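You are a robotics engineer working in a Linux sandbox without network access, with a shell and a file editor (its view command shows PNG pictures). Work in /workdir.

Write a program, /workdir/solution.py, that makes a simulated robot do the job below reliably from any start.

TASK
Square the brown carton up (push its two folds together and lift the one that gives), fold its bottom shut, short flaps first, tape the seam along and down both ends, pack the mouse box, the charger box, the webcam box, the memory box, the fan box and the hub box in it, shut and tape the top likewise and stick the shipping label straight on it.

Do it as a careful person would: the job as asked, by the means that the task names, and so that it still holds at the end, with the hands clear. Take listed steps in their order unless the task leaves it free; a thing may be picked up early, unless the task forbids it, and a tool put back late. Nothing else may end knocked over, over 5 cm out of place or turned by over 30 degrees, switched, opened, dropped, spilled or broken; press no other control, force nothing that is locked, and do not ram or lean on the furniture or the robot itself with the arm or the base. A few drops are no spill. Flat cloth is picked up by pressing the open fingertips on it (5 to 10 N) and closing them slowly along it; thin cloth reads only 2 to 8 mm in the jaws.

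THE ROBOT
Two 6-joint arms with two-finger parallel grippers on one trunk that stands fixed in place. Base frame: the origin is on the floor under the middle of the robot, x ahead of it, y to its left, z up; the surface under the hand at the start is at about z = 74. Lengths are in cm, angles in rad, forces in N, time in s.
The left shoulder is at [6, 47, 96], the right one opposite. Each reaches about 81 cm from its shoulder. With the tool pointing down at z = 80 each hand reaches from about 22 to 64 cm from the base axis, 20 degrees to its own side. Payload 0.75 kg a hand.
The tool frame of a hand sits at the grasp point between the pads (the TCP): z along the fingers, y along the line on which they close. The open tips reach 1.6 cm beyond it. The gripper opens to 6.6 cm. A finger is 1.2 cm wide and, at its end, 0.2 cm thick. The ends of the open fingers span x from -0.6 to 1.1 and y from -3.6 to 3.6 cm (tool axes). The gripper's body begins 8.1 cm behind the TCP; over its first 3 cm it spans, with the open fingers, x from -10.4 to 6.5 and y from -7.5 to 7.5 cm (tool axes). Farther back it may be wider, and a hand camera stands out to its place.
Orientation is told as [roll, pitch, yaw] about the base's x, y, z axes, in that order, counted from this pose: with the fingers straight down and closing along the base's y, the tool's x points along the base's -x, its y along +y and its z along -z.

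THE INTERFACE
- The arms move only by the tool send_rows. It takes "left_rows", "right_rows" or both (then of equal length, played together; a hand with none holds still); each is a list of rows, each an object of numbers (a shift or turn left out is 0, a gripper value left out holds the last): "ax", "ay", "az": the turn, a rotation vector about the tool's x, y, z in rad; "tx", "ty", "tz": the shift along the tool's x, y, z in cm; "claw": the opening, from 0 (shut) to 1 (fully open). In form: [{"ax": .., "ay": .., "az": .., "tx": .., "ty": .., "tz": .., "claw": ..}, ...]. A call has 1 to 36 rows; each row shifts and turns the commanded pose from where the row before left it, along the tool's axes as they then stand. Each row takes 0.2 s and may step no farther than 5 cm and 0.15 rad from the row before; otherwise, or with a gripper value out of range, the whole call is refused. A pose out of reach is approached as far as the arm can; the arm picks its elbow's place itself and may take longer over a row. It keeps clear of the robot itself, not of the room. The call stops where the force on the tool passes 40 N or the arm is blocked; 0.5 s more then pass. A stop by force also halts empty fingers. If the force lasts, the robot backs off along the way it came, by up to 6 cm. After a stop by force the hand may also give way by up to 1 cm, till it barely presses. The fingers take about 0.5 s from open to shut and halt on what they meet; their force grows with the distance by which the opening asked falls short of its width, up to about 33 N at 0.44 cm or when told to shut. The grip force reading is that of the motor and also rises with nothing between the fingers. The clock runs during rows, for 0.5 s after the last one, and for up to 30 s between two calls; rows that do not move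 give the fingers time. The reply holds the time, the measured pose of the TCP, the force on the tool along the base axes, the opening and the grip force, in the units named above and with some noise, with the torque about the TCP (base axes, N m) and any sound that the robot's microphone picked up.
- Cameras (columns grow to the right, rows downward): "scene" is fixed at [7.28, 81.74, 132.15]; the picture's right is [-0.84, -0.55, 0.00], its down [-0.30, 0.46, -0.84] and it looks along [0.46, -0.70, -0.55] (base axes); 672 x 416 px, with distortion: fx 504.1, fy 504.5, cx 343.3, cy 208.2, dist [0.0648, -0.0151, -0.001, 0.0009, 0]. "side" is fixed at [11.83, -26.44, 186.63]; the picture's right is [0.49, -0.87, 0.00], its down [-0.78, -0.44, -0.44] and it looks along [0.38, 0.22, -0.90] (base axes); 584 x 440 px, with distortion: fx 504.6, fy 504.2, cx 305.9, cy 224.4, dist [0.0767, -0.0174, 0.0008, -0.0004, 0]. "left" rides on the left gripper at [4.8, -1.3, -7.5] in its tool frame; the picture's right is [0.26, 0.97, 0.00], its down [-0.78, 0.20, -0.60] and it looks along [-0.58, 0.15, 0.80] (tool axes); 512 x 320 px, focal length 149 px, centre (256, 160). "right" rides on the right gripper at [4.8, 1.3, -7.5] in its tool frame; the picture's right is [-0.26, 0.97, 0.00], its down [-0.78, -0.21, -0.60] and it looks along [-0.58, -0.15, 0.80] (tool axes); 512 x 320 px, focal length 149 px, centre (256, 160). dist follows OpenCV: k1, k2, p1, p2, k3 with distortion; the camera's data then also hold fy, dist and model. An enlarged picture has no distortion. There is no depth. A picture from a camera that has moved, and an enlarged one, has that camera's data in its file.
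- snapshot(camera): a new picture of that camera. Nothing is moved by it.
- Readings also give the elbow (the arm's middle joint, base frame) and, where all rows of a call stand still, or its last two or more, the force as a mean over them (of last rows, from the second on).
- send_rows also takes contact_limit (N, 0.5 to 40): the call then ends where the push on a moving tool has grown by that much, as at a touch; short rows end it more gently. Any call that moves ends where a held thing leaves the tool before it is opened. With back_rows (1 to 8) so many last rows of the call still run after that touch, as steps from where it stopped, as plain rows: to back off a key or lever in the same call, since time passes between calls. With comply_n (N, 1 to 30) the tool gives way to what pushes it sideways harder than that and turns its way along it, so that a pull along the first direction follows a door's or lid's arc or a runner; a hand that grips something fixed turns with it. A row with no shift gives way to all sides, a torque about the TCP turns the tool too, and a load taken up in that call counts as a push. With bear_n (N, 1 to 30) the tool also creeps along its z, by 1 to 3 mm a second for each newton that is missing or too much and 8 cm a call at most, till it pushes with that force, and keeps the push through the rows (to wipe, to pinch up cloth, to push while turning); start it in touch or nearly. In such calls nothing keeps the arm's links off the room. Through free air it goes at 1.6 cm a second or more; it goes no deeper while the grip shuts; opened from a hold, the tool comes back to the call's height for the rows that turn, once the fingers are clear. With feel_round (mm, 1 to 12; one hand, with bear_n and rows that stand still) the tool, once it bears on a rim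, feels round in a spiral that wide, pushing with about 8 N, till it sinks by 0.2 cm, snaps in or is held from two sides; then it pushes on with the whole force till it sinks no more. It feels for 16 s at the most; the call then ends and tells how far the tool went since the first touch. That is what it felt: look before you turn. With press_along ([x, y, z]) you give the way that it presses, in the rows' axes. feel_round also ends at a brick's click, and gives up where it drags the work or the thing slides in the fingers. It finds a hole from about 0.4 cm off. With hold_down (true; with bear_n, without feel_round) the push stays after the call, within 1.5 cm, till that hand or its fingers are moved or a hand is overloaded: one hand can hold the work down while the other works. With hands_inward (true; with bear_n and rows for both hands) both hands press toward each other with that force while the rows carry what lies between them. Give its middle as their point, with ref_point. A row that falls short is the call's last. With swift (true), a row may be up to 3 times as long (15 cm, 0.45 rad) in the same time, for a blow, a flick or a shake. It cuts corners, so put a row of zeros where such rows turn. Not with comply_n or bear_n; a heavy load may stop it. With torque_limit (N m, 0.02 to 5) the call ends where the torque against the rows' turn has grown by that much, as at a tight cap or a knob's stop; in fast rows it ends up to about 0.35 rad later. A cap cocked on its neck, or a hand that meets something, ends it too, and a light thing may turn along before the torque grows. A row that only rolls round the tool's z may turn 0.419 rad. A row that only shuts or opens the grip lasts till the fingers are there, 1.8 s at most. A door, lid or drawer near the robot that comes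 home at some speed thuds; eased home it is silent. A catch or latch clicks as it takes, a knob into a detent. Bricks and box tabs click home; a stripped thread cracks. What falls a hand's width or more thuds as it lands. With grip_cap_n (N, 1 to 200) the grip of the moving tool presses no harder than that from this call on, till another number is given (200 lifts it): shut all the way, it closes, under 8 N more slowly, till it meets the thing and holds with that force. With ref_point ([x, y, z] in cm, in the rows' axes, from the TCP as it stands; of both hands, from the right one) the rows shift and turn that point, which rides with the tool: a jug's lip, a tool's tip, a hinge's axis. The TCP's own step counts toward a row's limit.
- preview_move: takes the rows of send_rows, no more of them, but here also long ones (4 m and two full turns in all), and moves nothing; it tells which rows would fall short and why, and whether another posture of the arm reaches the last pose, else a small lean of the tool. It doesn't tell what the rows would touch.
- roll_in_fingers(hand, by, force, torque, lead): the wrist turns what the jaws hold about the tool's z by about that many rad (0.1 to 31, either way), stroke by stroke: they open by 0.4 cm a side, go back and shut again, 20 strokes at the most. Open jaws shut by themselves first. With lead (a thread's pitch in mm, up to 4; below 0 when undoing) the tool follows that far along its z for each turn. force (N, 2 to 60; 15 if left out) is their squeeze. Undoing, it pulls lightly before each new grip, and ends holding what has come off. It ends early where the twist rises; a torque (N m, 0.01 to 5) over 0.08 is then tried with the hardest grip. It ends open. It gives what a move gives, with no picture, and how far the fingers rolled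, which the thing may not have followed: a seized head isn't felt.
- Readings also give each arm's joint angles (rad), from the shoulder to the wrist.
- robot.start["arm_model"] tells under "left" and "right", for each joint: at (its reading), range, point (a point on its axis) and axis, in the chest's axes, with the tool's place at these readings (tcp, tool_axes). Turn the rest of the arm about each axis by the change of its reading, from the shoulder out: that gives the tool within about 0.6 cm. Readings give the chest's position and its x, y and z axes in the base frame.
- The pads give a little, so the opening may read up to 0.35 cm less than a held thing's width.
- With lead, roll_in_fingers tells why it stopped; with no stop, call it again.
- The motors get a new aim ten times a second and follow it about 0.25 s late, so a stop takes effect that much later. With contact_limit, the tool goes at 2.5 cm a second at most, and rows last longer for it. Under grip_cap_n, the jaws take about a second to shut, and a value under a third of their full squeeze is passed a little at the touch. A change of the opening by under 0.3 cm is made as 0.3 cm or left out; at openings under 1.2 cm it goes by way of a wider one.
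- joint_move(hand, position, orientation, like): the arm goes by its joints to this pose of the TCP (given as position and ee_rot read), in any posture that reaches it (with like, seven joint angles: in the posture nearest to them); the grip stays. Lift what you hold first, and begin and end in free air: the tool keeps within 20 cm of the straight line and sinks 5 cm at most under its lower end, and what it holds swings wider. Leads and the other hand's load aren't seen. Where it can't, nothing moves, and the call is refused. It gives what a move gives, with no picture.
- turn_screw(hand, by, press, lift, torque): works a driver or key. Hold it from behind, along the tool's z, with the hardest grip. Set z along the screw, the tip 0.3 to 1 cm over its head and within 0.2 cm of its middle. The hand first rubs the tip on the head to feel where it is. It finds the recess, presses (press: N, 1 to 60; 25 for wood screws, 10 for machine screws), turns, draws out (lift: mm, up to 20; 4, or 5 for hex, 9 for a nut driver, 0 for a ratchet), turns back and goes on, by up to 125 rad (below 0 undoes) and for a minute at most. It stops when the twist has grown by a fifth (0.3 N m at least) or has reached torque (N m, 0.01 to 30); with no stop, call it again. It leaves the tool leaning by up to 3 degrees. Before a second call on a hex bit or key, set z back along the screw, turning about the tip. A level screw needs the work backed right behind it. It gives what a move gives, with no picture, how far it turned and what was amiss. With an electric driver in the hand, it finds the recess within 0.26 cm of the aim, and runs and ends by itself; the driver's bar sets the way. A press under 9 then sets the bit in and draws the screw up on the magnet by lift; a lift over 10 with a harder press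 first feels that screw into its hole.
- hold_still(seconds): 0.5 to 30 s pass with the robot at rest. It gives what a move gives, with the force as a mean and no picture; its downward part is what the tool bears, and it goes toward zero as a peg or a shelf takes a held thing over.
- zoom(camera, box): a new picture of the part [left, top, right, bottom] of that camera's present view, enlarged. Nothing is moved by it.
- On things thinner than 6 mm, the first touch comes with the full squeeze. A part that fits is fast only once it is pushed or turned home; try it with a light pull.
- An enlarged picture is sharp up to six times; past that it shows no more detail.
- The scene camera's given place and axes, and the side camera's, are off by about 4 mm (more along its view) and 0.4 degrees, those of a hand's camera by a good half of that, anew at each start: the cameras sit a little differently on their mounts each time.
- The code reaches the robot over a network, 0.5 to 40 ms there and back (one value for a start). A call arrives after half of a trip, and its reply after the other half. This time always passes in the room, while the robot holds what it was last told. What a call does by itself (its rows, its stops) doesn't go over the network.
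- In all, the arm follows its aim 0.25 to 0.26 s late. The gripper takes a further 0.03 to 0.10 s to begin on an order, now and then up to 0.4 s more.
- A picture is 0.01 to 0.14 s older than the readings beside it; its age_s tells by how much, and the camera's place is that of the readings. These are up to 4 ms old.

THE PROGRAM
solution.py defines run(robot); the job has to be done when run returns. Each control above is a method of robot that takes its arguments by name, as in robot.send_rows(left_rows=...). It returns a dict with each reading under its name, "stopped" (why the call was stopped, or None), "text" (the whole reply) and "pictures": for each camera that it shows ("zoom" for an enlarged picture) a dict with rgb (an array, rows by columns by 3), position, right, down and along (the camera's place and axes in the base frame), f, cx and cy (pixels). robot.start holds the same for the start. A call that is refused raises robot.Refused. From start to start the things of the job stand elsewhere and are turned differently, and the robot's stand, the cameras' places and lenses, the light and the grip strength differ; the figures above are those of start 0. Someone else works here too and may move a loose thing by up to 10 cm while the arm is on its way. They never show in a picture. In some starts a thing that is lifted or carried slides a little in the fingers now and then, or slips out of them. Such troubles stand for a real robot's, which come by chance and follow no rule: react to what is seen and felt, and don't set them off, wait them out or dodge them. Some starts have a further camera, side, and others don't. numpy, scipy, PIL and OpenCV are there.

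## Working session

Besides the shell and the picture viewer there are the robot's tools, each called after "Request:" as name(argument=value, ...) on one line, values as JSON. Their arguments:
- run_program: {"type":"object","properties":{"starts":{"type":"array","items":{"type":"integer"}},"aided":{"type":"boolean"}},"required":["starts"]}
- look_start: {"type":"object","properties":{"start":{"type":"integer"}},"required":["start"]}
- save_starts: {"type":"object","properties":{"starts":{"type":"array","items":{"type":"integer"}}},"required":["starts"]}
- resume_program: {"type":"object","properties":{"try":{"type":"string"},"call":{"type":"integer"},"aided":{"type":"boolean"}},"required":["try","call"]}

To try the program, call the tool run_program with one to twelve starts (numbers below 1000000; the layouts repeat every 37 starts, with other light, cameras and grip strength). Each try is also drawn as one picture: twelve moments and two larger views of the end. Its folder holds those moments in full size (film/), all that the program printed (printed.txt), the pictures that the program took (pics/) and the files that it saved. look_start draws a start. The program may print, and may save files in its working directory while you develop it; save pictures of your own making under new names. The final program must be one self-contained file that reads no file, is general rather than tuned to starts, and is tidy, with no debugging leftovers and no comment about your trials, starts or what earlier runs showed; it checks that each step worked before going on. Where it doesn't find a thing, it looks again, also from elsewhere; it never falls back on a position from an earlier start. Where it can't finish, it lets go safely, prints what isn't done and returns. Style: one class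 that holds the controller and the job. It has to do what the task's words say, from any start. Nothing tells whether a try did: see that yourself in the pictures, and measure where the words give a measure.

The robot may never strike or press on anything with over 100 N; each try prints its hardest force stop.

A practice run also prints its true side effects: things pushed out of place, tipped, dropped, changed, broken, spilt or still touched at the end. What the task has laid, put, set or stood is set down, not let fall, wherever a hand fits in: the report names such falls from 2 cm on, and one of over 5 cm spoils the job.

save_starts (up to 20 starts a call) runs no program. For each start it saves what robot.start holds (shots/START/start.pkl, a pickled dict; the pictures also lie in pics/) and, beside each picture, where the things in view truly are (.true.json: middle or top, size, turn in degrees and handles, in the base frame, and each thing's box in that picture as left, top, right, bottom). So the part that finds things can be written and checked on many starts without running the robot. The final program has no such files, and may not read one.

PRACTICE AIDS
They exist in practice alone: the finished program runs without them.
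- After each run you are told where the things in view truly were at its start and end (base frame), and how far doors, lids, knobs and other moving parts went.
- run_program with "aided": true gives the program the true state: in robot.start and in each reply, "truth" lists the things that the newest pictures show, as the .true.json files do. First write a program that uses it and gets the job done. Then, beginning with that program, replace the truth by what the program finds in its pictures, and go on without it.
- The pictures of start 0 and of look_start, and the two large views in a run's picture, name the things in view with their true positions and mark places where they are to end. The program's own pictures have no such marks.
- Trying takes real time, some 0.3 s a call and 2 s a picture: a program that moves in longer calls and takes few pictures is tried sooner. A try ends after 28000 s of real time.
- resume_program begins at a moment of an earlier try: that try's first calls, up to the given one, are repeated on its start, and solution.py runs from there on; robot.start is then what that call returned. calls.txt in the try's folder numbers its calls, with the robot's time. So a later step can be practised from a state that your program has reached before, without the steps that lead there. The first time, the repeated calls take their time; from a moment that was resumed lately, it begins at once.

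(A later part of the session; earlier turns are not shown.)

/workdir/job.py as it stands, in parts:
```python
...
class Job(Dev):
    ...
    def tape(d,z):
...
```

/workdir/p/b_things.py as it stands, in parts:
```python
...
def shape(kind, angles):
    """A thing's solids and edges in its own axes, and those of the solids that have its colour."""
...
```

```bash
cd /workdir && cat /tmp/dry.txt | grep -v '^[0-9]* ok y0 [0-9]* nudge_to_wall/l/webcam:-0.[0-9]@[0-9]*$'; for s in 24 25 27 31 32 14; do echo == $s; grep -E 'ERROR|tape \[|STOPPED|MISS|NOTHING|RECOVER' runs/092_start$s/log.txt | cut -c1-260; done; echo; grep -h 'tape \[' runs/092_start{26,28,34,35}/log.txt
```

```text
0 ok y0 10  nudge_to_wall/l/webcam:-0.3@1433
1 ok y0 9  nudge_to_wall/l/webcam:-0.3@1433
2 ok y0 18  nudge_to_wall/l/webcam:-0.3@1433
3 ok y0 12  nudge_to_wall/l/webcam:-0.3@1433
4 ok y0 9  nudge_to_wall/l/webcam:-0.3@1433
5 ok y0 9  nudge_to_wall/l/webcam:-0.3@1433
6 ok y0 18  nudge_to_wall/l/webcam:-0.3@1433
7 ok y0 14  nudge_to_wall/l/webcam:-0.3@1433
8 ok y0 13  nudge_to_wall/l/webcam:-0.3@1433
9 ok y0 19  take_gun/r/gun-feeder:0.2@1750 put_gun_back/r/gun-feeder:0.2@1767 nudge_to_wall/l/webcam:-0.3@1433
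10 ok y0 17  nudge_to_wall/l/webcam:-0.3@1433
11 ok y0 18  nudge_to_wall/l/webcam:-0.3@1433
12 ok y0 19  nudge_to_wall/l/webcam:-0.3@1433
13 ok y0 18  nudge_to_wall/l/webcam:-0.3@1433
14 ok y0 10  nudge_to_wall/l/webcam:-0.3@1433
15 ok y0 10  set_box_down/l/fan:0.5@1359 nudge_to_wall/l/webcam:-0.3@1433
16 ok y0 19  nudge_to_wall/l/webcam:-0.3@1433
17 ok y0 9  nudge_to_wall/l/webcam:-0.3@1433
18 ok y0 13  nudge_to_wall/l/webcam:-0.3@1433
19 ok y0 21  set_box_down/l/q5:0.3@1357 break_open/l/webcam:-0.0@1496 nudge_to_wall/l/webcam:-0.3@1433
20 ok y0 16  nudge_to_wall/l/webcam:-0.3@1433
21 ok y0 18  nudge_to_wall/l/webcam:-0.3@1433
22 ok y0 9  nudge_to_wall/l/webcam:-0.3@1433
23 ok y0 17  nudge_to_wall/l/webcam:-0.3@1433
24 ok y0 16  nudge_to_wall/l/webcam:-0.3@1433
25 ok y0 9  nudge_to_wall/l/webcam:-0.3@1433
26 ok y0 12  nudge_to_wall/l/webcam:-0.3@1433
27 ok y0 15  break_open/l/mouse:0.4@1496 nudge_to_wall/l/webcam:-0.3@1433
28 ok y0 17  break_open/r/gun:0.4@1489 bend_past_square/l/plat:0.5@1516 nudge_to_wall/l/webcam:-0.3@1433
29 ok y0 15  nudge_to_wall/l/webcam:-0.3@1433 lay_label/l/arm:0.2@1906
30 ok y0 21  take_gun/r/gun-feeder:0.1@1750 put_gun_back/r/gun-feeder:0.1@1767 nudge_to_wall/l/webcam:-0.3@1433
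31 ok y0 9  nudge_to_wall/l/webcam:-0.3@1433
32 ok y0 17  nudge_to_wall/l/webcam:-0.3@1433
33 ok y0 9  nudge_to_wall/l/webcam:-0.3@1433
34 ok y0 18  nudge_to_wall/l/webcam:-0.3@1433
35 ok y0 16  nudge_to_wall/l/webcam:-0.3@1433
36 ok y0 9  nudge_to_wall/l/webcam:-0.3@1433 peel_label/r/gun:-0.2@1888
== 24
   tape [ 0.1   0.09  0.12  0.4   0.39  0.4   0.29 -0.05  0.02  0.07  0.29  0.3   0.3   0.32  0.32  0.31  0.31  0.29]
ERROR 5 307 RuntimeError('the tape does not run all along the seam and down both ends') ['tape_seam:1864', 'check_tape:2092', 'check_tape:1838']
RECOVER 307
   tape [ 0.11  0.09  0.13  0.39  0.39  0.39  0.23 -0.05  0.03 -9.    0.24  0.25  0.25  0.26  0.26  0.26  0.27  0.29]
ERROR 5 401 RuntimeError('the tape does not run all along the seam and down both ends') ['tape_seam:1864', 'check_tape:2092', 'check_tape:1838']
RECOVER 401
   tape [ 0.11  0.1   0.13  0.4   0.39  0.4   0.23 -0.05 -9.   -9.    0.24  0.24  0.25  0.26  0.26  0.25  0.27  0.29]
ERROR 5 497 RuntimeError('the tape does not run all along the seam and down both ends') ['tape_seam:1864', 'check_tape:2092', 'check_tape:1838']
RECOVER 497
   tape [ 0.12  0.11  0.12  0.4   0.39  0.4   0.22 -9.   -9.   -9.    0.12  0.3   0.29  0.31  0.3   0.3   0.29  0.29]
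  STOPPED 645 stopped in row 3 (left hand): the held thing left the tool; the commanded pose is now the measured one
ERROR 8 645 RuntimeError('the arm stopped short (stopped in row 3 (left hand): the held thing left the tool; the commanded pose is now the measured one)') ['pack:1398', 'take_box:1345', 'move:992']
RECOVER 645
   653 MISS hub hub [41.51 52.3  76.1 ] yaw -30.7 q0.83 c0.28 moved 3.3 | err [-0.09 -0.5   0.9 ] -0.7 tilt 0 | <genexpr>:1160 find_fallen:1160 free_hand:1969
   653 MISS hub hub [40.94 51.11 78.4 ] yaw -29.5 q0.73 c0.33 moved 3.7 | err [-0.66 -1.69  3.2 ] 0.5 tilt 0 | <genexpr>:1160 find_fallen:1160 free_hand:1969
   653 MISS hub hub [40.75 50.27 79.7 ] yaw -25.0 q0.72 c0.33 moved 4.0 | err [-0.85 -2.53  4.5 ] 5.0 tilt 0 | <genexpr>:1160 find_fallen:1160 free_hand:1969
   tape [0.21 0.22 0.25 0.37 0.36 0.36 0.38 0.37 0.37 0.37 0.36 0.36 0.36 0.35 0.36 0.35 0.34 0.34]
   981 MISS feeder feeder [ 51.89 -41.1   81.5 ] yaw 14.2 q0.64 c-0.07 moved 0.1 | err [-2.61 -0.7  -9.7 ] 0.2 | peel_label:1893
== 25
  STOPPED 163 stopped in row 7 (right hand): the force on the tool passed its limit at 40 N (the readings are from after the stop); the commanded pose is now the measured one
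ERROR 2 163 RuntimeError('the arm stopped short (stopped in row 7 (right hand): the force on the tool passed its limit at 40 N (the readings are from after the stop); the commanded pose is now the measured one)') ['square_up:1522', 'break_open:1490', 'move:992
RECOVER 163
  STOPPED 184 stopped in row 7 (right hand): the force on the tool passed its limit at 40 N (the readings are from after the stop); the commanded pose is now the measured one
ERROR 2 184 RuntimeError('the arm stopped short (stopped in row 7 (right hand): the force on the tool passed its limit at 40 N (the readings are from after the stop); the commanded pose is now the measured one)') ['square_up:1522', 'break_open:1490', 'move:992
RECOVER 184
   tape [0.14 0.13 0.13 0.39 0.4  0.4  0.29 0.29 0.3  0.3  0.3  0.31 0.31 0.32 0.32 0.32 0.32 0.32]
   tape [0.11 0.17 0.18 0.38 0.35 0.35 0.34 0.33 0.33 0.32 0.32 0.33 0.32 0.33 0.33 0.32 0.32 0.33]
   785 MISS feeder feeder [ 59.08 -47.23  81.5 ] yaw -13.1 q0.57 c0.04 moved 0.5 | err [-2.42  0.07 -9.8 ] -0.1 | peel_label:1893
== 27
   90 MISS hub hub [70.66 22.04 75.2 ] yaw -81.3 q0.38 c-0.11 moved 5.3 | err [-0.24 -7.46  0.  ] -31.3 tilt 0 | close_in:1183 take_box:1331 move_box:1372
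ERROR 1 93 RuntimeError('a pose is out of reach') ['make_room:1381', 'move_box:1372', 'take_box:1331', 'close_in:1180', 'hover:1171', 'approach:1073']
RECOVER 93
   162 MISS carton lying [44.7  15.13 74.  ] yaw -100.1 [89. -0.  1. -1. -1.] q0.73 c0.22 moved 0.1 | err [ 0.2   0.13 -0.2 ] -0.1 bab=0 bat=0 baw=178 leb=0 let=0 lew=2 rib=0 rit=0 riw=2 | hover:1172 break_open:1486 square_up:1522
   166 MISS carton lying [54.83 -9.16 74.  ] yaw -173.8 [89. -0.  1. -1. -1.] q0.24 c0.14 moved 26.3 | err [ 10.33 -24.16  -0.2 ] 16.2 bab=0 bat=0 baw=178 leb=0 let=0 lew=2 rib=0 rit=0 riw=2 | hover:1172 break_open:1486 square_up:1522
   224 MISS carton lying [88.02 59.97 74.  ] yaw -174.1 [89. -0.  1. -1. -1.] q0.18 c0.24 moved 62.4 |  bab=0 bat=0 baw=178 frb=0 frt=0 leb=0 let=0 lew=2 rib=0 rit=0 riw=2 | hover:1172 break_open:1486 square_up:1522
ERROR 2 224 RuntimeError('the carton is not to be seen') ['square_up:1522', 'break_open:1486', 'hover:1172', 'find:1144']
RECOVER 224
   240 MISS carton lying [44.69 15.08 74.  ] yaw -100.1 [89. -1.  2.  1. -3.] q0.74 c0.17 moved 0.0 | err [ 0.19  0.08 -0.2 ] -0.1 bat=0 baw=178 frb=0 frt=0 leb=0 let=0 lew=2 rib=0 rit=0 riw=2 | hover:1172 break_open:1486 square_up:1522
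ERROR 5 443 RuntimeError('the hand finds no place to look from') ['tape_seam:1864', 'check_tape:2092', 'check_tape:1828', 'peer:1126']
RECOVER 443
   469 MISS carton tube [38.43 -7.65 87.1 ] yaw 4.0 [-1. 90. 90. 90. 91.] q0.32 c0.20 moved 3.5 | err [-2.46  8.33 -7.4 ] -4.0 bab=90 bat=-1 baw=90 frb=90 leb=90 lew=90 rib=90 riw=90 | close_long_flaps:1625 tape_seam:1842
   472 MISS carton tube [ 41.01 -18.55  87.1 ] yaw 6.2 [-0. 90. 90. 86. 39.] q0.48 c0.14 moved 14.6 | err [ 0.12 -2.55 -7.8 ] -1.8 bab=90 bat=-1 baw=90 frb=90 leb=90 lew=90 rib=90 | close_long_flaps:1625 tape_seam:1842
  STOPPED 502 stopped in row 12 (right hand): the force on the tool passed its limit at 43 N (the readings are from after the stop); the commanded pose is now the measured one
ERROR 5 502 RuntimeError('the arm stopped short (stopped in row 12 (right hand): the force on the tool passed its limit at 43 N (the readings are from after the stop); the commanded pose is now the measured one)') ['tape_seam:1842', 'close_long_flaps:1625', 'f
RECOVER 502
   512 MISS carton tube [39.08 -4.   87.1 ] yaw -1.2 [-5. 88. 85. 67. 90.] q0.29 c0.02 moved 0.3 | err [ 9.46 32.87 -1.  ] -11.2 bab=90 baw=90 frb=90 frt=1 leb=90 lew=90 rib=90 rit=-1 riw=90 | recover:1977 recover:2108 <genexpr>:1992
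   514 MISS carton tube [ 44.99 -24.88  87.1 ] yaw 9.7 [-50.  89.  85.  88.  85.] q0.45 c0.01 moved 21.6 | err [ 7.89 24.36 -1.  ] -0.3 bab=90 baw=90 frb=90 frt=1 leb=90 lew=90 rib=90 riw=90 | recover:1977 recover:2108 <genexpr>:1992
  STOPPED 542 stopped in row 12 (right hand): the force on the tool passed its limit at 44 N (the readings are from after the stop); the commanded pose is now the measured one
ERROR rec 542 RuntimeError('the arm stopped short (stopped in row 12 (right hand): the force on the tool passed its limit at 44 N (the readings are from after the stop); the commanded pose is now the measured one)') ['recover:1977', 'find:1142', 'look_around:1
RECOVER 542
   552 MISS carton tube [39.76 -1.13 87.1 ] yaw 24.9 [-2. 90. 90. 89. 90.] q0.26 c0.13 moved 3.1 | err [14.34 36.2  -0.6 ] 19.9 bab=89 baw=91 frb=90 frt=-0 leb=90 lew=89 rib=90 rit=-1 riw=89 | recover:1977 recover:2108 <genexpr>:1992
   554 MISS carton tube [ 46.27 -21.36  87.1 ] yaw -1.8 [ -1.  87.  90. 111.  89.] q0.40 c0.10 moved 18.8 | err [17.01 15.09 -0.6 ] -6.8 bab=89 baw=91 frb=90 frt=-0 leb=90 lew=89 rib=90 riw=89 | recover:1977 recover:2108 <genexpr>:1992
  STOPPED 582 stopped in row 12 (right hand): the force on the tool passed its limit at 44 N (the readings are from after the stop); the commanded pose is now the measured one
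ERROR rec 582 RuntimeError('the arm stopped short (stopped in row 12 (right hand): the force on the tool passed its limit at 44 N (the readings are from after the stop); the commanded pose is now the measured one)') ['recover:1977', 'find:1142', 'look_around:1
RECOVER 582
   592 MISS carton tube [39.33 -1.89 87.1 ] yaw 16.3 [-4. 88. 92. 72. 90.] q0.30 c0.09 moved 2.3 | err [13.68 34.47 -0.4 ] 13.3 bab=89 baw=91 frb=90 frt=-1 leb=90 lew=89 rib=90 rit=-1 riw=89 | recover:1977 recover:2108 <module>:74
   594 MISS carton tube [ 44.18 -27.47  87.1 ] yaw 24.8 [-13. 111.  90.  86.  83.] q0.44 c0.09 moved 23.9 | err [20.68 10.09 -0.4 ] 21.8 bab=89 baw=91 frb=90 frt=-1 leb=90 lew=89 rib=90 riw=89 | recover:1977 recover:2108 <module>:74
  STOPPED 622 stopped in row 12 (right hand): the force on the tool passed its limit at 46 N (the readings are from after the stop); the commanded pose is now the measured one
ERROR rec 622 RuntimeError('the arm stopped short (stopped in row 12 (right hand): the force on the tool passed its limit at 46 N (the readings are from after the stop); the commanded pose is now the measured one)') ['recover:1977', 'find:1142', 'look_around:1
== 31
   tape [0.18 0.18 0.17 0.41 0.4  0.4  0.26 0.25 0.25 0.27 0.26 0.27 0.28 0.3  0.3  0.32 0.32 0.33]
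ERROR 9 425 RuntimeError('a pose is out of reach') ['pack:1398', 'take_box:1331', 'close_in:1181', 'move:991']
RECOVER 425
   tape [0.24 0.24 0.26 0.38 0.36 0.35 0.36 0.35 0.33 0.32 0.3  0.3  0.31 0.31 0.32 0.32 0.32 0.33]
   732 MISS feeder feeder [ 48.06 -51.9   81.5 ] yaw -28.2 q0.74 c0.09 moved 0.3 | err [-1.54  1.3  -9.7 ] -0.2 | peel_label:1893
== 32
   tape [0.15 0.15 0.18 0.41 0.4  0.41 0.28 0.28 0.28 0.29 0.03 0.08 0.11 0.15 0.18 0.2  0.23 0.24]
ERROR 5 361 RuntimeError('the tape does not run all along the seam and down both ends') ['tape_seam:1864', 'check_tape:2092', 'check_tape:1838']
RECOVER 361
   tape [0.16 0.15 0.18 0.39 0.4  0.4  0.26 0.27 0.28 0.28 0.04 0.09 0.12 0.16 0.18 0.21 0.23 0.25]
ERROR 5 463 RuntimeError('the tape does not run all along the seam and down both ends') ['tape_seam:1864', 'check_tape:2092', 'check_tape:1838']
RECOVER 463
   tape [0.14 0.16 0.18 0.4  0.4  0.4  0.26 0.26 0.28 0.29 0.29 0.09 0.13 0.16 0.19 0.21 0.23 0.25]
   tape [0.18 0.2  0.18 0.37 0.36 0.36 0.35 0.35 0.33 0.33 0.33 0.32 0.33 0.33 0.32 0.33 0.31 0.35]
   935 MISS feeder feeder [ 58.13 -37.63  81.5 ] yaw -0.5 q0.60 c-0.24 moved 0.0 | err [-2.67  0.17 -9.8 ] -0.5 | peel_label:1893
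== 14
   tape [ 0.2   0.19  0.18  0.42  0.41  0.41 -0.21 -0.19 -0.17 -0.15 -0.12 -0.08 -0.04  0.01  0.23  0.09  0.13  0.18]
ERROR 5 326 RuntimeError('the tape does not run all along the seam and down both ends') ['tape_seam:1864', 'check_tape:2092', 'check_tape:1838']
RECOVER 326
   tape [ 0.17  0.19  0.18  0.42  0.42  0.42 -0.2  -0.19 -0.17 -0.15 -0.12 -0.08 -0.04  0.01  0.06  0.1   0.13  0.18]
ERROR 5 422 RuntimeError('the tape does not run all along the seam and down both ends') ['tape_seam:1864', 'check_tape:2092', 'check_tape:1838']
RECOVER 422
   tape [ 0.14  0.19  0.22  0.42  0.41  0.41  0.27 -0.19 -0.17 -0.15 -0.11 -0.08 -0.03  0.02  0.06  0.1   0.14  0.17]
ERROR 5 517 RuntimeError('the tape does not run all along the seam and down both ends') ['tape_seam:1864', 'check_tape:2092', 'check_tape:1838']
RECOVER 517
   tape [ 0.14  0.21  0.23  0.42  0.41  0.42  0.28 -9.   -9.   -9.   -0.11 -0.07 -0.03  0.02  0.07  0.1   0.14  0.18]
ERROR 5 617 RuntimeError('the tape does not run all along the seam and down both ends') ['tape_seam:1864', 'check_tape:2092', 'check_tape:1838']
RECOVER 617

   tape [0.15 0.14 0.16 0.4  0.38 0.39 0.33 0.33 0.34 0.34 0.34 0.33 0.34 0.34 0.34 0.35 0.35 0.37]
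   tape [ 0.19  0.18  0.19  0.38  0.36  0.34 -9.   -9.   -9.   -9.   -9.   -9.   -9.   -9.   -9.   -9.   -9.   -9.  ]
   tape [0.17 0.17 0.17 0.4  0.38 0.38 0.34 0.34 0.34 0.34 0.34 0.34 0.35 0.35 0.36 0.35 0.35 0.34]
   tape [0.16 0.19 0.17 0.38 0.36 0.35 0.38 0.38 0.37 0.37 0.35 0.36 0.36 0.36 0.36 0.36 0.35 0.36]
   tape [0.11 0.12 0.15 0.39 0.38 0.38 0.25 0.08 0.13 0.15 0.17 0.21 0.23 0.24 0.26 0.27 0.28 0.29]
   tape [0.23 0.22 0.23 0.37 0.34 0.35 0.33 0.31 0.3  0.29 0.29 0.28 0.28 0.29 0.3  0.3  0.31 0.31]
   tape [0.15 0.13 0.16 0.39 0.38 0.4  0.3  0.31 0.31 0.31 0.31 0.31 0.31 0.32 0.36 0.35 0.34 0.35]
   tape [0.23 0.22 0.22 0.38 0.35 0.35 0.36 0.35 0.35 0.35 0.35 0.35 0.35 0.36 0.35 0.35 0.35 0.35]
```

```bash
cd /workdir && ls runs/092_start14/*tape.jpg runs/092_start24/*tape.jpg runs/092_start32/*tape.jpg; python3 - <<'E'
import cv2,glob,numpy as np
ims=[cv2.imread(sorted(glob.glob(f'runs/092_start{s}/*tape.jpg'))[0]) for s in (14,24,32)]
W=max(i.shape[1] for i in ims)
cv2.imwrite('v/m.png',np.vstack([np.pad(i,((0,0),(0,W-i.shape[1]),(0,0))) for i in ims]))
E
```

```text
runs/092_start14/f0326_tape.jpg
runs/092_start14/f0422_tape.jpg
runs/092_start14/f0517_tape.jpg
runs/092_start14/f0617_tape.jpg
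runs/092_start24/f0307_tape.jpg
runs/092_start24/f0401_tape.jpg
runs/092_start24/f0497_tape.jpg
runs/092_start24/f0591_tape.jpg
runs/092_start24/f0967_tape.jpg
runs/092_start32/f0361_tape.jpg
runs/092_start32/f0463_tape.jpg
runs/092_start32/f0567_tape.jpg
runs/092_start32/f0923_tape.jpg
```

View /workdir/v/m.png

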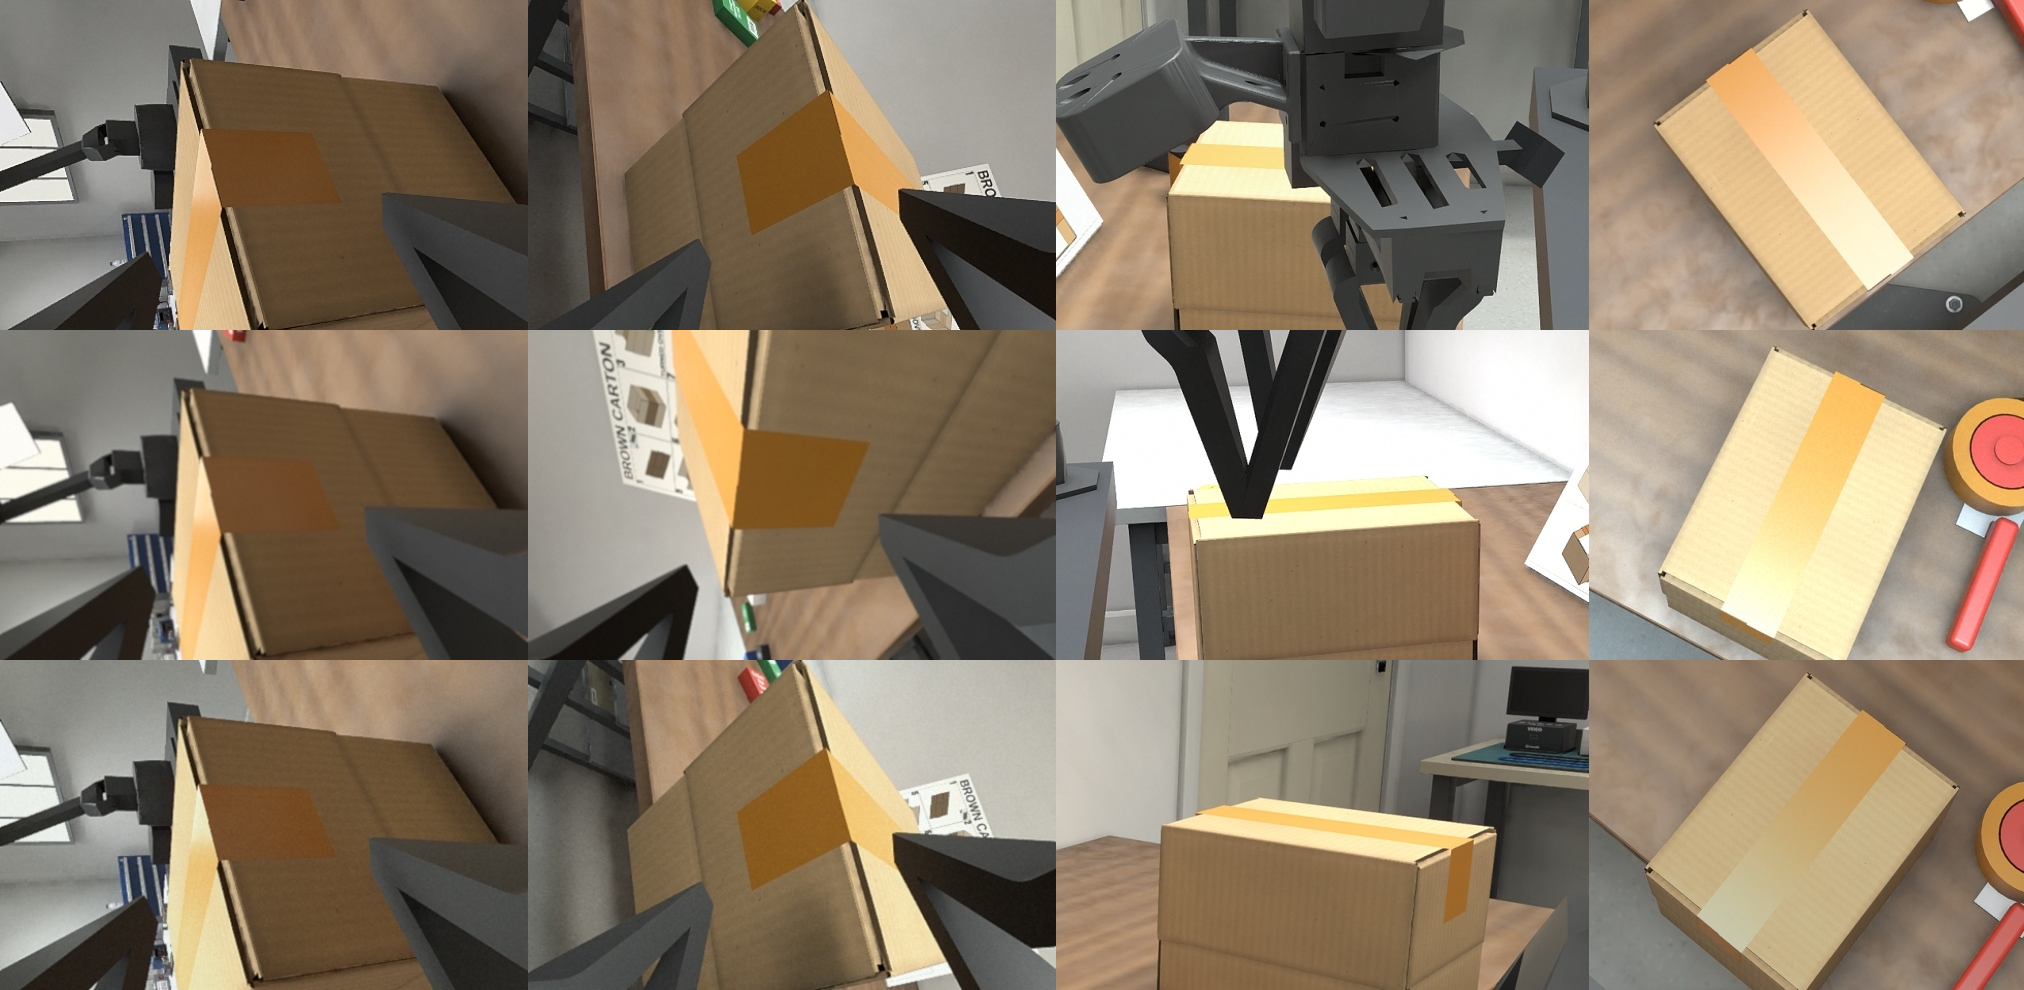

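```bash
cd /workdir && awk '/ 43[0-9] /{f=1} f{print} / 47[0-2] /{if(++n>3)exit}' runs/092_start27/log.txt | cut -c1-230 | head -60; grep -E '^STEP' runs/092_start27/log.txt | head -12
```

```text
    . 430 t690 r [ 46.5 -26.  119.2] lag[-0.  -0.1 -0.2] F[ 7.  1. -3.] w2.18 T0.27 h5.7 put_gun_back:1766 tape_seam:1861
   433 gauge gun slid [ 0.35  0.17 -0.29] [ 1.2  3.2 -0.4] w 2.18 | err [ 0.22 -0.05 -0.27] 1.6 tilt 92 | gauge_gun:1762 put_gun_back:1767 tape_seam:1861
    . 435 t700 r [ 46.5 -25.2  77.4] lag[ 0.2 -0.   0.5] F[-6. -2. -1.] w2.18 T0.12 h-14.9 put_gun_back:1768 tape_seam:1861
    . 436 t701 r [ 46.6 -25.2  77.2] lag[ 0.2 -0.   0.3] F[-4. -1.  2.] w4.56 grip:932 release:940 let_go_of_gun:1733
    . 437 t703 r [ 46.2 -25.4  88.6] lag[-0.2 -0.1 -0.3] F[ 0.  1. -4.] w4.56 let_go_of_gun:1735 put_gun_back:1769 tape_seam:1861
   440 spot gun gun [ 53.14 -22.4   76.9 ] yaw 8.0 q0.89 c0.69 moved 0.2 | err [0.14 0.1  0.  ] 0.0 tilt 0 | let_go_of_gun:1736 put_gun_back:1769 tape_seam:1861
   442 spot carton tube [38.86 -4.12 87.1 ] yaw 8.6 [-0. 90. 90. 91. 91.] q0.82 c0.49 moved 2.5 | err [0.08 0.12 0.  ] 0.6 bab=90 baw=90 frb=90 frt=-0 leb=90 | tape_seam:1863
    . 443 t707 l [ 28.5  53.9 106.6] lag[-0.3 -0.  -0. ] F[4. 2. 0.] w0.00 travel:1063 park:1078 check_tape:1824
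ERROR 5 443 RuntimeError('the hand finds no place to look from') ['tape_seam:1864', 'check_tape:2092', 'check_tape:1828', 'peer:1126']
RECOVER 443
    . 444 t709 l [ 28.6  54.  111.7] lag[-0.2 -0.   0. ] F[-3. -1. -3.] w0.00 back_off:1952 free_hand:1967 recover:1974
    . 445 t711 l [ 28.5  54.  120.7] lag[-0.2 -0.1  0.1] F[-3. -2. -5.] w0.00 back_off:1952 free_hand:1967 recover:1974
    . 446 t712 r [ 46.3 -25.3  89. ] lag[-0.  -0.1  0.1] F[ 2. -0. -3.] w6.08 grip:932 release:940 free_hand:1966
    . 447 t714 r [ 45.4 -25.4  93.6] lag[-0.2 -0.1 -0.3] F[ 0.  0. -4.] w6.08 back_off:1952 free_hand:1967 recover:1974
    . 448 t716 r [ 44.6 -25.5 102.6] lag[-0.2  0.  -0.2] F[ 1.  0. -3.] w6.08 back_off:1952 free_hand:1967 recover:1974
    . 449 t718 l [ 28.6  53.9 106.7] lag[-0.2 -0.   0. ] F[3. 2. 4.] w0.00 travel:1063 park:1078 recover:1975
    . 450 t720 r [ 28.2 -54.2 106.4] lag[-0.3  0.2 -0.1] F[ 5. -1.  1.] w6.08 travel:1063 park:1078 recover:1975
   452 spot carton tube [38.86 -4.09 87.1 ] yaw 8.2 [-0. 82. 85. 69. 85.] q0.86 c0.44 moved 0.0 | err [0.09 0.15 0.  ] 0.2 bab=90 frb=90 frt=-0 leb=90 rib=90 riw=90 | recover:1977 recover:2108 <genexpr>:1992
STEP 5 shut and tape the bottom  call 452 t 720 real 642
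    . 453 t729 l [ 35.5   3.  103.6] lag[-0.3 -0.1  0.4] F[-4.  4.  0.] w0.00 travel:1063 approach:1074 hover:1171
    . 454 t732 r [ 38.  -12.8 100.3] lag[-0.1 -0.1  0.2] F[-5. -3.  1.] w0.00 travel:1063 approach:1074 hover:1171
   458 spot carton tube [38.86 -4.14 87.1 ] yaw 8.1 [-0. 82. 85. 69. 85.] q0.78 c0.39 moved 0.0 | err [0.08 0.1  0.  ] 0.1 bab=90 baw=90 frb=90 leb=90 lew=90 rib=90 riw=90 | hover:1172 close_long_flaps:1617 tape_seam:1842
    . 459 t735 l [35.9  0.6 95.7] lag[-0.3  0.   0. ] F[-0.  2.  2.] w0.00 r [ 37.6 -10.4  93.3] lag[-0.1 -0.1  0.6] F[-2. -3.  7.] w0.00 close_long_flaps:1618 tape_seam:1842
    . 460 t736 l [36.2  0.6 95.8] lag[0. 0. 0.] F[-4.  4.  1.] w0.00 r [ 37.7 -10.   93.3] lag[-0.1  0.3  0.6] F[-8. -5. 11.] w0.00 settle:960 close_long_flaps:1619 tape_seam:1842
    . 461 t736 r [ 37.7 -10.   93.3] lag[-0.   0.3  0.6] F[-2. -0. 18.] w0.00 settle:960 close_long_flaps:1619 tape_seam:1842
    . 462 t737 r [ 37.7 -10.1  93.2] lag[-0.   0.2  0.5] F[-2. -0. 24.] w0.00 settle:960 close_long_flaps:1619 tape_seam:1842
    . 463 t740 l [36.4 -1.3 93. ] lag[-0.1  0.   0.3] F[1. 1. 5.] w0.00 r [37.6 -8.6 93. ] lag[0.1 0.4 1.4] F[-12.  -9.  23.] w0.00 close_long_flaps:1620 tape_seam:1842
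    . 464 t742 l [36.9 -4.2 93.6] lag[ 0.   0.2 -0.1] F[-9. 15.  4.] w0.00 close_long_flaps:1621 tape_seam:1842
    . 465 t743 l [37.1 -4.7 93.1] lag[ 0.2 -0.3  2. ] F[-1.  5. 17.] w0.00 r [38.1 -9.8 93.3] lag[ 0.5 -0.8 -1.1] F[-1. -7.  2.] w0.00 close_long_flaps:1622 tape_seam:1842
    . 466 t745 r [ 39.4 -21.3  99.8] lag[ 0.2 -0.3 -1.6] F[-0. -0. -4.] w0.00 close_long_flaps:1623 tape_seam:1842
   469 MISS carton tube [38.43 -7.65 87.1 ] yaw 4.0 [-1. 90. 90. 90. 91.] q0.32 c0.20 moved 3.5 | err [-2.46  8.33 -7.4 ] -4.0 bab=90 bat=-1 baw=90 frb=90 leb=90 lew=90 rib=90 riw=90 | close_long_flaps:1625 tape_seam:1842
   472 MISS carton tube [ 41.01 -18.55  87.1 ] yaw 6.2 [-0. 90. 90. 86. 39.] q0.48 c0.14 moved 14.6 | err [ 0.12 -2.55 -7.8 ] -1.8 bab=90 bat=-1 baw=90 frb=90 leb=90 lew=90 rib=90 | close_long_flaps:1625 tape_seam:1842
    . 473 t759 l [ 28.6  53.8 106.7] lag[-0.2 -0.1  0.1] F[5. 0. 1.] w0.00 travel:1063 park:1078 look_around:1106
    . 474 t762 r [ 28.1 -54.6 106.3] lag[-0.4 -0.2 -0.2] F[ 6. -1.  1.] w0.00 travel:1063 park:1078 look_around:1106
    . 483 t768 l [ 49.9  37.5 102.4] lag[-0.1 -0.1  0. ] F[0. 1. 4.] w0.00 travel:1063 look_around:1111 close_long_flaps:1625
    . 487 t780 l [ 30.9  33.1 101.4] lag[-0.1 -0.1  0.1] F[ 2. -3.  1.] w0.00 travel:1063 look_around:1111 close_long_flaps:1625
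    . 490 t786 l [ 45.5   2.5 104.8] lag[-0.2  0.2  0.2] F[-5. 10. -3.] w0.00 travel:1063 look_around:1111 close_long_flaps:1625
    . 493 t792 l [44.5 34.8 95.3] lag[-0.  0.  0.] F[ 8. -0. -0.] w0.00 travel:1063 look_around:1111 close_long_flaps:1625
    . 496 t796 l [ 28.8  54.  106.7] lag[-0.   0.1  0.1] F[4. 1. 0.] w0.00 travel:1063 park:1078 look_around:1114
    . 499 t803 r [ 48.7 -36.2 101.2] lag[-0.2 -0.2 -0.2] F[-2. -1.  2.] w0.00 travel:1063 look_around:1111 close_long_flaps:1625
  STOPPED 502 stopped in row 12 (right hand): the force on the tool passed its limit at 43 N (the readings are from after the stop); the commanded pose is now the measured one
    . 502 t807 r [ 38.4 -32.9  96.3] lag[0. 0. 0.] F[-4.  1. -0.] w0.00 travel:1063 look_around:1111 close_long_flaps:1625
ERROR 5 502 RuntimeError('the arm stopped short (stopped in row 12 (right hand): the force on the tool passed its limit at 43 N (the readings are from after the stop); the commanded pose is now the measured one)') ['tape_seam:1842
RECOVER 502
    . 503 t808 l [ 28.6  54.2 112.1] lag[-0.   0.1  0.4] F[-5. -2. -3.] w0.00 back_off:1952 free_hand:1967 recover:1974
    . 504 t810 l [ 28.3  54.1 121. ] lag[-0.3 -0.   0.3] F[-3. -2. -5.] w0.00 back_off:1952 free_hand:1967 recover:1974
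    . 505 t812 r [ 37.5 -36.  100.1] lag[0.1 0.1 0.2] F[ 2.  0. -4.] w0.00 back_off:1952 free_hand:1967 recover:1974
    . 506 t814 r [ 36.2 -39.4 107.6] lag[-0.   0.   0.1] F[ 2.  1. -3.] w0.00 back_off:1952 free_hand:1967 recover:1974
    . 507 t816 l [ 28.7  53.8 107.1] lag[-0.1 -0.1  0.5] F[4. 1. 4.] w0.00 travel:1063 park:1078 recover:1975
    . 509 t820 r [ 28.6 -54.5 106.7] lag[ 0.1 -0.1  0.2] F[ 2.  0. -2.] w0.00 travel:1063 park:1078 recover:1975
   512 MISS carton tube [39.08 -4.   87.1 ] yaw -1.2 [-5. 88. 85. 67. 90.] q0.29 c0.02 moved 0.3 | err [ 9.46 32.87 -1.  ] -11.2 bab=90 baw=90 frb=90 frt=1 leb=90 lew=90 rib=90 rit=-1 riw=90 | recover:1977 recover:2108 <genexpr>:1
   514 MISS carton tube [ 44.99 -24.88  87.1 ] yaw 9.7 [-50.  89.  85.  88.  85.] q0.45 c0.01 moved 21.6 | err [ 7.89 24.36 -1.  ] -0.3 bab=90 baw=90 frb=90 frt=1 leb=90 lew=90 rib=90 riw=90 | recover:1977 recover:2108 <genexpr>:1
    . 523 t842 l [ 49.9  37.6 102.3] lag[-0.  0. -0.] F[0. 1. 2.] w0.00 travel:1063 look_around:1111 recover:1977
    . 527 t853 l [ 31.   33.2 101.4] lag[ 0.  -0.   0.1] F[ 3. -5.  0.] w0.00 travel:1063 look_around:1111 recover:1977
    . 530 t859 l [ 45.6   2.3 104.6] lag[-0.1  0.   0. ] F[-4. 11. -4.] w0.00 travel:1063 look_around:1111 recover:1977
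    . 533 t865 l [44.6 34.8 95.2] lag[ 0.1  0.  -0. ] F[ 8. -1.  0.] w0.00 travel:1063 look_around:1111 recover:1977
    . 536 t870 l [ 28.7  54.1 106.7] lag[-0.1  0.1  0. ] F[4. 1. 1.] w0.00 travel:1063 park:1078 look_around:1114
    . 539 t876 r [ 49.  -36.3 101.5] lag[ 0.  -0.2  0.1] F[ 0. -2.  6.] w0.00 travel:1063 look_around:1111 recover:1977
  STOPPED 542 stopped in row 12 (right hand): the force on the tool passed its limit at 44 N (the readings are from after the stop); the commanded pose is now the measured one
    . 542 t880 r [ 38.6 -33.1  96.1] lag[0. 0. 0.] F[ 1. -0.  2.] w0.00 travel:1063 look_around:1111 recover:1977
STEP 0 find the things  call 0 t 0 real 0
STEP 1 make room wood_end 74.0 y0 15 call 60 t 105 real 192
STEP 1 make room wood_end 74.0 y0 15 call 103 t 173 real 236
STEP 2 square the carton up  call 142 t 211 real 267
STEP 2 square the carton up  call 234 t 364 real 363
STEP 3 stand it up  call 275 t 441 real 421
STEP 4 fold the short bottom flaps  call 293 t 471 real 441
STEP 5 shut and tape the bottom  call 338 t 568 real 504
STEP 5 shut and tape the bottom  call 452 t 720 real 642
```

```bash
cd /workdir && cat p/e_arms.py
```

```text
# ---------------------------------------------------------------- the robot at work

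TABLE_TOP = np.array([block((10, -90, 70), (110, 90, TABLE))])
BACKDROP = np.array([block((72, -90, TABLE), (110, 90, 130))])
CARRYING_HEIGHT = 93.
RETRIES = 3


def finger_points(opening):
    return np.array([(x * (.6 + .29 * back), side * (opening / 2 + outer * (.25 + .27 * back)), TIP - back)
                     for back in (0, 1.2, 2.5, 4, 5.5, 7.1) for x in (-1, 0, 1) for side in (-1, 1) for outer in (0, 1)])


BODY_POINTS = lattice(HAND_BODY, 3.8)


def hand_points(pose, opening):
    return pose[0] + np.vstack([finger_points(opening), BODY_POINTS]) @ pose[1].T


def gap_between(points, solids):
    return distances(points, solids).min(initial=99)


def steps_needed(start, end, speed):
    turned = norm(turn_of(end[1] @ start[1].T))
    return int(max(norm(end[0] - start[0]) / (.2 * speed), turned / min(.12, .012 * speed))) + 1


def straight(start, end, count):
    """Poses in even steps after the start, up to the end."""
    spin = turn_of(end[1] @ start[1].T)
    return [(start[0] + share * (end[0] - start[0]), turn(share * spin) @ start[1]) for share in np.arange(1, count + 1) / count]


def filled(poses):
    return poses[:1] + [pose for start, end in zip(poses, poses[1:]) for pose in straight(start, end, steps_needed(start, end, 15))]


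def apart(first, second):
    """How far two poses differ; a tenth of a radian counts as a centimetre."""
    return max(norm(first[0] - second[0]), 10 * norm(turn_of(first[1] @ second[1].T)))


def lifted(pose, height):
    return at_height(pose[0], height), pose[1]


class Packer:
    """Keeps what is known of the arms, the cameras and the things, and does the job step by step."""

    def __init__(self, robot):
        self.robot, self.reading, self.cameras = robot, robot.start, robot.start['pictures']
        self.error = {camera: np.zeros(len(NO_ERROR) if camera in HANDS else 6) for camera in self.cameras}
        self.mount = {camera: view_of(camera, picture, None, None).told for camera, picture in self.cameras.items()}
        self.arm = {hand: SimpleNamespace(held=None, grasp=None, load=0., way=np.zeros(6)) for hand in HANDS}
        for hand in HANDS:
            self.mount[hand] = compose(inverse(forward(hand, self.joints(hand))[0]), self.mount[hand])
            self.take_over(hand)
        self.things, self.wood = {}, {}
        self.wood_end = self.gun_home = self.handle_width = self.swing = None
        self.flat_place = self.stand_place = self.tape_place = self.packing_place = None

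    # ------------------------------------------------------------ moving

    def joints(self, hand):
        return np.delete(self.reading[hand + '_joint angles'], 2) * MIRROR[hand]

    def width(self, hand):
        return self.reading[hand + '_width']

    def tool(self, hand, joints):
        return forward(hand, joints, self.error[hand])[0]

    def at(self, hand):
        return self.tool(hand, self.joints(hand))

    def aim(self, hand):
        return self.tool(hand, self.arm[hand].wish)

    def lag(self, hand):
        """How far the tool is kept from its aim."""
        return self.at(hand)[0] - self.aim(hand)[0]

    def take_over(self, hand):
        """Goes on from where the arm is."""
        arm = self.arm[hand]
        arm.wish, arm.bias, arm.synced = self.joints(hand), np.zeros(6), False
        arm.command = forward(hand, arm.wish)[0]

    def sync(self, hand):
        """In free air, brings the arm by its joints to the commanded pose that is kept here."""
        arm = self.arm[hand]
        (place, axes), arm.synced = arm.command, False
        with contextlib.suppress(self.robot.Refused):
            self.reading = self.robot.joint_move(hand=hand, position=place.tolist(), like=np.insert(arm.wish * MIRROR[hand], 2, 0).tolist(),
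                                                 orientation=Rotation.from_matrix(axes @ DOWNWARD).as_euler('xyz').tolist())
            arm.synced = not self.reading['stopped']

    def row(self, hand, joints):
        """The row that brings the arm to these joint angles, for all its sag and friction."""
        arm = self.arm[hand]
        sag, friction = sag_and_friction(hand, joints, arm.load)
        arm.way = np.clip(arm.way + 4 * (joints - arm.wish) / friction, -1, 1)
        arm.bias, arm.wish = arm.bias * np.exp(-1.5 * np.abs(joints - arm.wish).max()), joints
        shift, axes = compose(inverse(arm.command), forward(hand, joints - sag + arm.way * friction + arm.bias)[0])
        spin = turn_of(axes)
        share = 1 / max(1, norm(shift) / 4.95, norm(spin) / .148)
        arm.command = compose(arm.command, (share * shift, turn(share * spin)))
        return dict(zip(('tx', 'ty', 'tz', 'ax', 'ay', 'az'), (share * np.r_[shift, spin]).tolist()))

    def play(self, paths, opening=None):
        """Sends the arms along equally long lists of joint angles."""
        for start in range(0, max(map(len, paths.values())), 36):
            rows = {hand + '_rows': [self.row(hand, joints) for joints in path[start:start + 36]] for hand, path in paths.items()}
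            for hand_rows in rows.values() if opening is not None else ():
                hand_rows[0]['claw'] = float(np.clip(opening / FULL_OPENING, 0, 1))
            self.reading = self.robot.send_rows(**rows)
            for hand, arm in self.arm.items():
                if arm.held:
                    self.things[arm.held].pose = compose(self.at(hand), arm.grasp)
            if self.reading['stopped'] or 'out of reach' in self.reading['text']:
                for hand in HANDS:
                    self.take_over(hand)
                raise RuntimeError(f"the arm stopped short ({self.reading['stopped'] or 'out of reach'})")

    def wait(self, seconds):
        self.reading = self.robot.hold_still(seconds=seconds)

    def grip(self, hand, opening):
        self.play({hand: [self.arm[hand].wish] * 4}, opening)

    def hold(self, hand, name, load=0.):
        arm = self.arm[hand]
        arm.held, arm.grasp, arm.load = name, compose(inverse(self.at(hand)), self.things[name].pose), load

    def release(self, hand, opening):
        self.arm[hand].held, self.arm[hand].load = None, 0.
        self.grip(hand, opening)

    def holding(self, hand, pose):
        """The tool pose that gives the held thing this pose."""
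        return compose(pose, inverse(self.arm[hand].grasp))

    def settle(self, *hands, within=.2):
        """In free air, trims the command till the tools are at their aims."""
        for _ in range(3):
            astray = [hand for hand in hands if norm(self.lag(hand)) > within
                      or norm(turn_of(self.at(hand)[1].T @ self.aim(hand)[1])) > .015]
            if not astray:
                return
            for hand in astray:
                arm = self.arm[hand]
                miss = arm.wish - self.joints(hand)
                miss *= np.abs(miss) > .0012
                way = np.where(miss, np.sign(miss), arm.way)
                caution = .3 * (way - arm.way) * sag_and_friction(hand, arm.wish, arm.load)[1]
                arm.bias, arm.way = arm.bias + miss.clip(-.03, .03) - caution, way
            self.play({hand: [self.arm[hand].wish] * 2 for hand in astray})

    def track(self, hand, poses, joints):
        """The joint angles for a run of close poses; None if the arm cannot follow it."""
        path = [joints]
        for pose in poses:
            path.append(backward(hand, pose, self.error[hand], path[-1]))
            if path[-1] is None or np.abs(path[-1] - path[-2]).max() > .9:
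                return None
        return path[1:]

    def posture(self, hand, poses):
        """Joint angles at the first pose from which the arm can go through them all; None if there are none."""
        first = backward(hand, poses[0], self.error[hand], margin=-9)
        if first is None:
            return None
        flipped = np.r_[first[:3], wrap(first[3] + np.pi), -first[4], wrap(first[5] + np.pi)]
        run = filled(poses)
        paths = (self.track(hand, run, joints) for joints in (first, flipped))
        return next((path[0] for path in paths if path), None)

    def move(self, goals, speed=15., frame=(np.zeros(3), np.eye(3))):
        """Takes the tools through their lists of poses, in straight lines and in step."""
        runs = {hand: [self.aim(hand)] for hand in goals}
        for poses in zip(*goals.values()):
            ends = dict(zip(goals, (compose(frame, pose) for pose in poses)))
            count = max(steps_needed(runs[hand][-1], ends[hand], speed) for hand in goals)
            for hand in goals:
                runs[hand] += straight(runs[hand][-1], ends[hand], count)
        paths = {hand: self.track(hand, run[1:], self.arm[hand].wish) for hand, run in runs.items()}
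        if None in paths.values():
            raise RuntimeError('a pose is out of reach')
        self.play(paths)

    def solids(self, *without):
        return np.vstack([NOTHING] + [solids_of(item) for name, item in self.things.items() if name not in without])

    def arm_solids(self, hand):
        return arm_solids(hand, self.joints(hand), self.error[hand], self.width(hand))

    def obstacles(self, hand):
        other = RIGHT if hand == LEFT else LEFT
        return np.vstack([TABLE_TOP, BACKDROP, PLATFORM, self.arm_solids(other), self.solids(self.arm[hand].held)])

    def joint_line(self, hand, start, end):
        """Joint angles in even steps that fit in rows."""
        count = int(np.abs(end - start).max() / .125) + 1
        while True:
            path = list(np.linspace(start, end, count + 1))
            poses = [self.tool(hand, joints) for joints in path]
            worst = max(max(norm(a[0] - b[0]) / 4.2, norm(turn_of(a[1].T @ b[1])) / .125) for a, b in zip(poses, poses[1:]))
            if worst <= 1:
                return path[1:]
            count = int(count * worst) + 1

    def route(self, hand, goal):
        """Joint angles that lead to the goal, clear of all that is known."""
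        arm, obstacles = self.arm[hand], self.obstacles(hand)
        carried = [lattice(placed(shape(self.things[arm.held].kind, ())[0], arm.grasp), 3)] if arm.held else []
        local = np.vstack([finger_points(self.width(hand)), BODY_POINTS] + carried)

        def gaps(joints):
            (place, axes), elbow, wrist, _ = forward(hand, joints, self.error[hand])
            return np.minimum(distances(place + local @ axes.T, obstacles).min(1),
                              distances(np.linspace(elbow, wrist, 7), obstacles).min(1) - 5)

        def above(joints):
            pose = self.tool(hand, joints)
            inward = unit(at_height(SHOULDER[hand] - pose[0], 0))
            ways = 6 * UP, 14 * UP + 4 * inward, 24 * UP + 10 * inward, 8 * UP - 8 * pose[1][:, 2], 10 * UP - 3 * inward
            found = (backward(hand, shifted(pose, way), self.error[hand], joints) for way in ways)
            return [()] + [(tuple(joints),) for joints in found if joints is not None]

        @functools.lru_cache(None)
        def leg(start, end, margin):
            path = self.joint_line(hand, vec(*start), vec(*end))
            return path if all((gaps(joints) >= np.minimum(margin, least)).all() for joints in path) else None

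        least = np.minimum(gaps(arm.wish), gaps(goal)) - .3
        middle, dice = (arm.wish + goal) / 2, np.random.default_rng(0)
        vias = [PARK * MIRROR[hand]] + [np.clip(middle - vec(0, .4, 0, 0, 0, 0) + dice.normal(0, .4, 6), LOWEST + .1, HIGHEST - .1)
                                        for _ in range(12)]
        routes = [(tuple(arm.wish), *out, *via, *back, tuple(goal)) for out, via, back in
                  itertools.product(above(arm.wish), [()] + [(tuple(via),) for via in vias], above(goal))]
        routes.sort(key=lambda stops: norm(np.diff(stops, axis=0) * (2, 2, 2, 1, 1, .5)).sum())
        for margin, stops in itertools.product((3, 1.3, .2), routes):
            if all(leg(*ends, margin) for ends in zip(stops, stops[1:])):
                return [joints for ends in zip(stops, stops[1:]) for joints in leg(*ends, margin)]
        raise RuntimeError('the arm finds no free way')

    def pass_straight_wrist(self, hand, path):
        """Rows cannot steer the wrist while it is straight, so the arm goes by its joints there."""
        for joints in path:
            self.row(hand, joints)
        self.sync(hand)
        if not self.arm[hand].synced:
            self.take_over(hand)
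            raise RuntimeError('the arm does not get past its straight wrist')

    def travel(self, hand, goal, opening=None):
        if np.abs(goal - self.arm[hand].wish).max() > 1e-3 or opening is not None:
            for bent, part in itertools.groupby(self.route(hand, goal) + [goal], lambda joints: joints is goal or abs(joints[4]) > .25):
                if bent:
                    self.play({hand: list(part)}, opening)
                else:
                    self.pass_straight_wrist(hand, part)
        if not self.arm[hand].synced:
            self.sync(hand)

    def approach(self, hand, poses, frame=(np.zeros(3), np.eye(3)), opening=None):
        """Travels to the first pose, in a posture from which the others can be followed."""
        goal = self.posture(hand, [compose(frame, pose) for pose in poses])
        if goal is None:
            raise RuntimeError('a pose is out of reach')
        self.travel(hand, goal, opening)

    def park(self, *hands):
        for hand in hands:
            self.travel(hand, PARK * MIRROR[hand])
```

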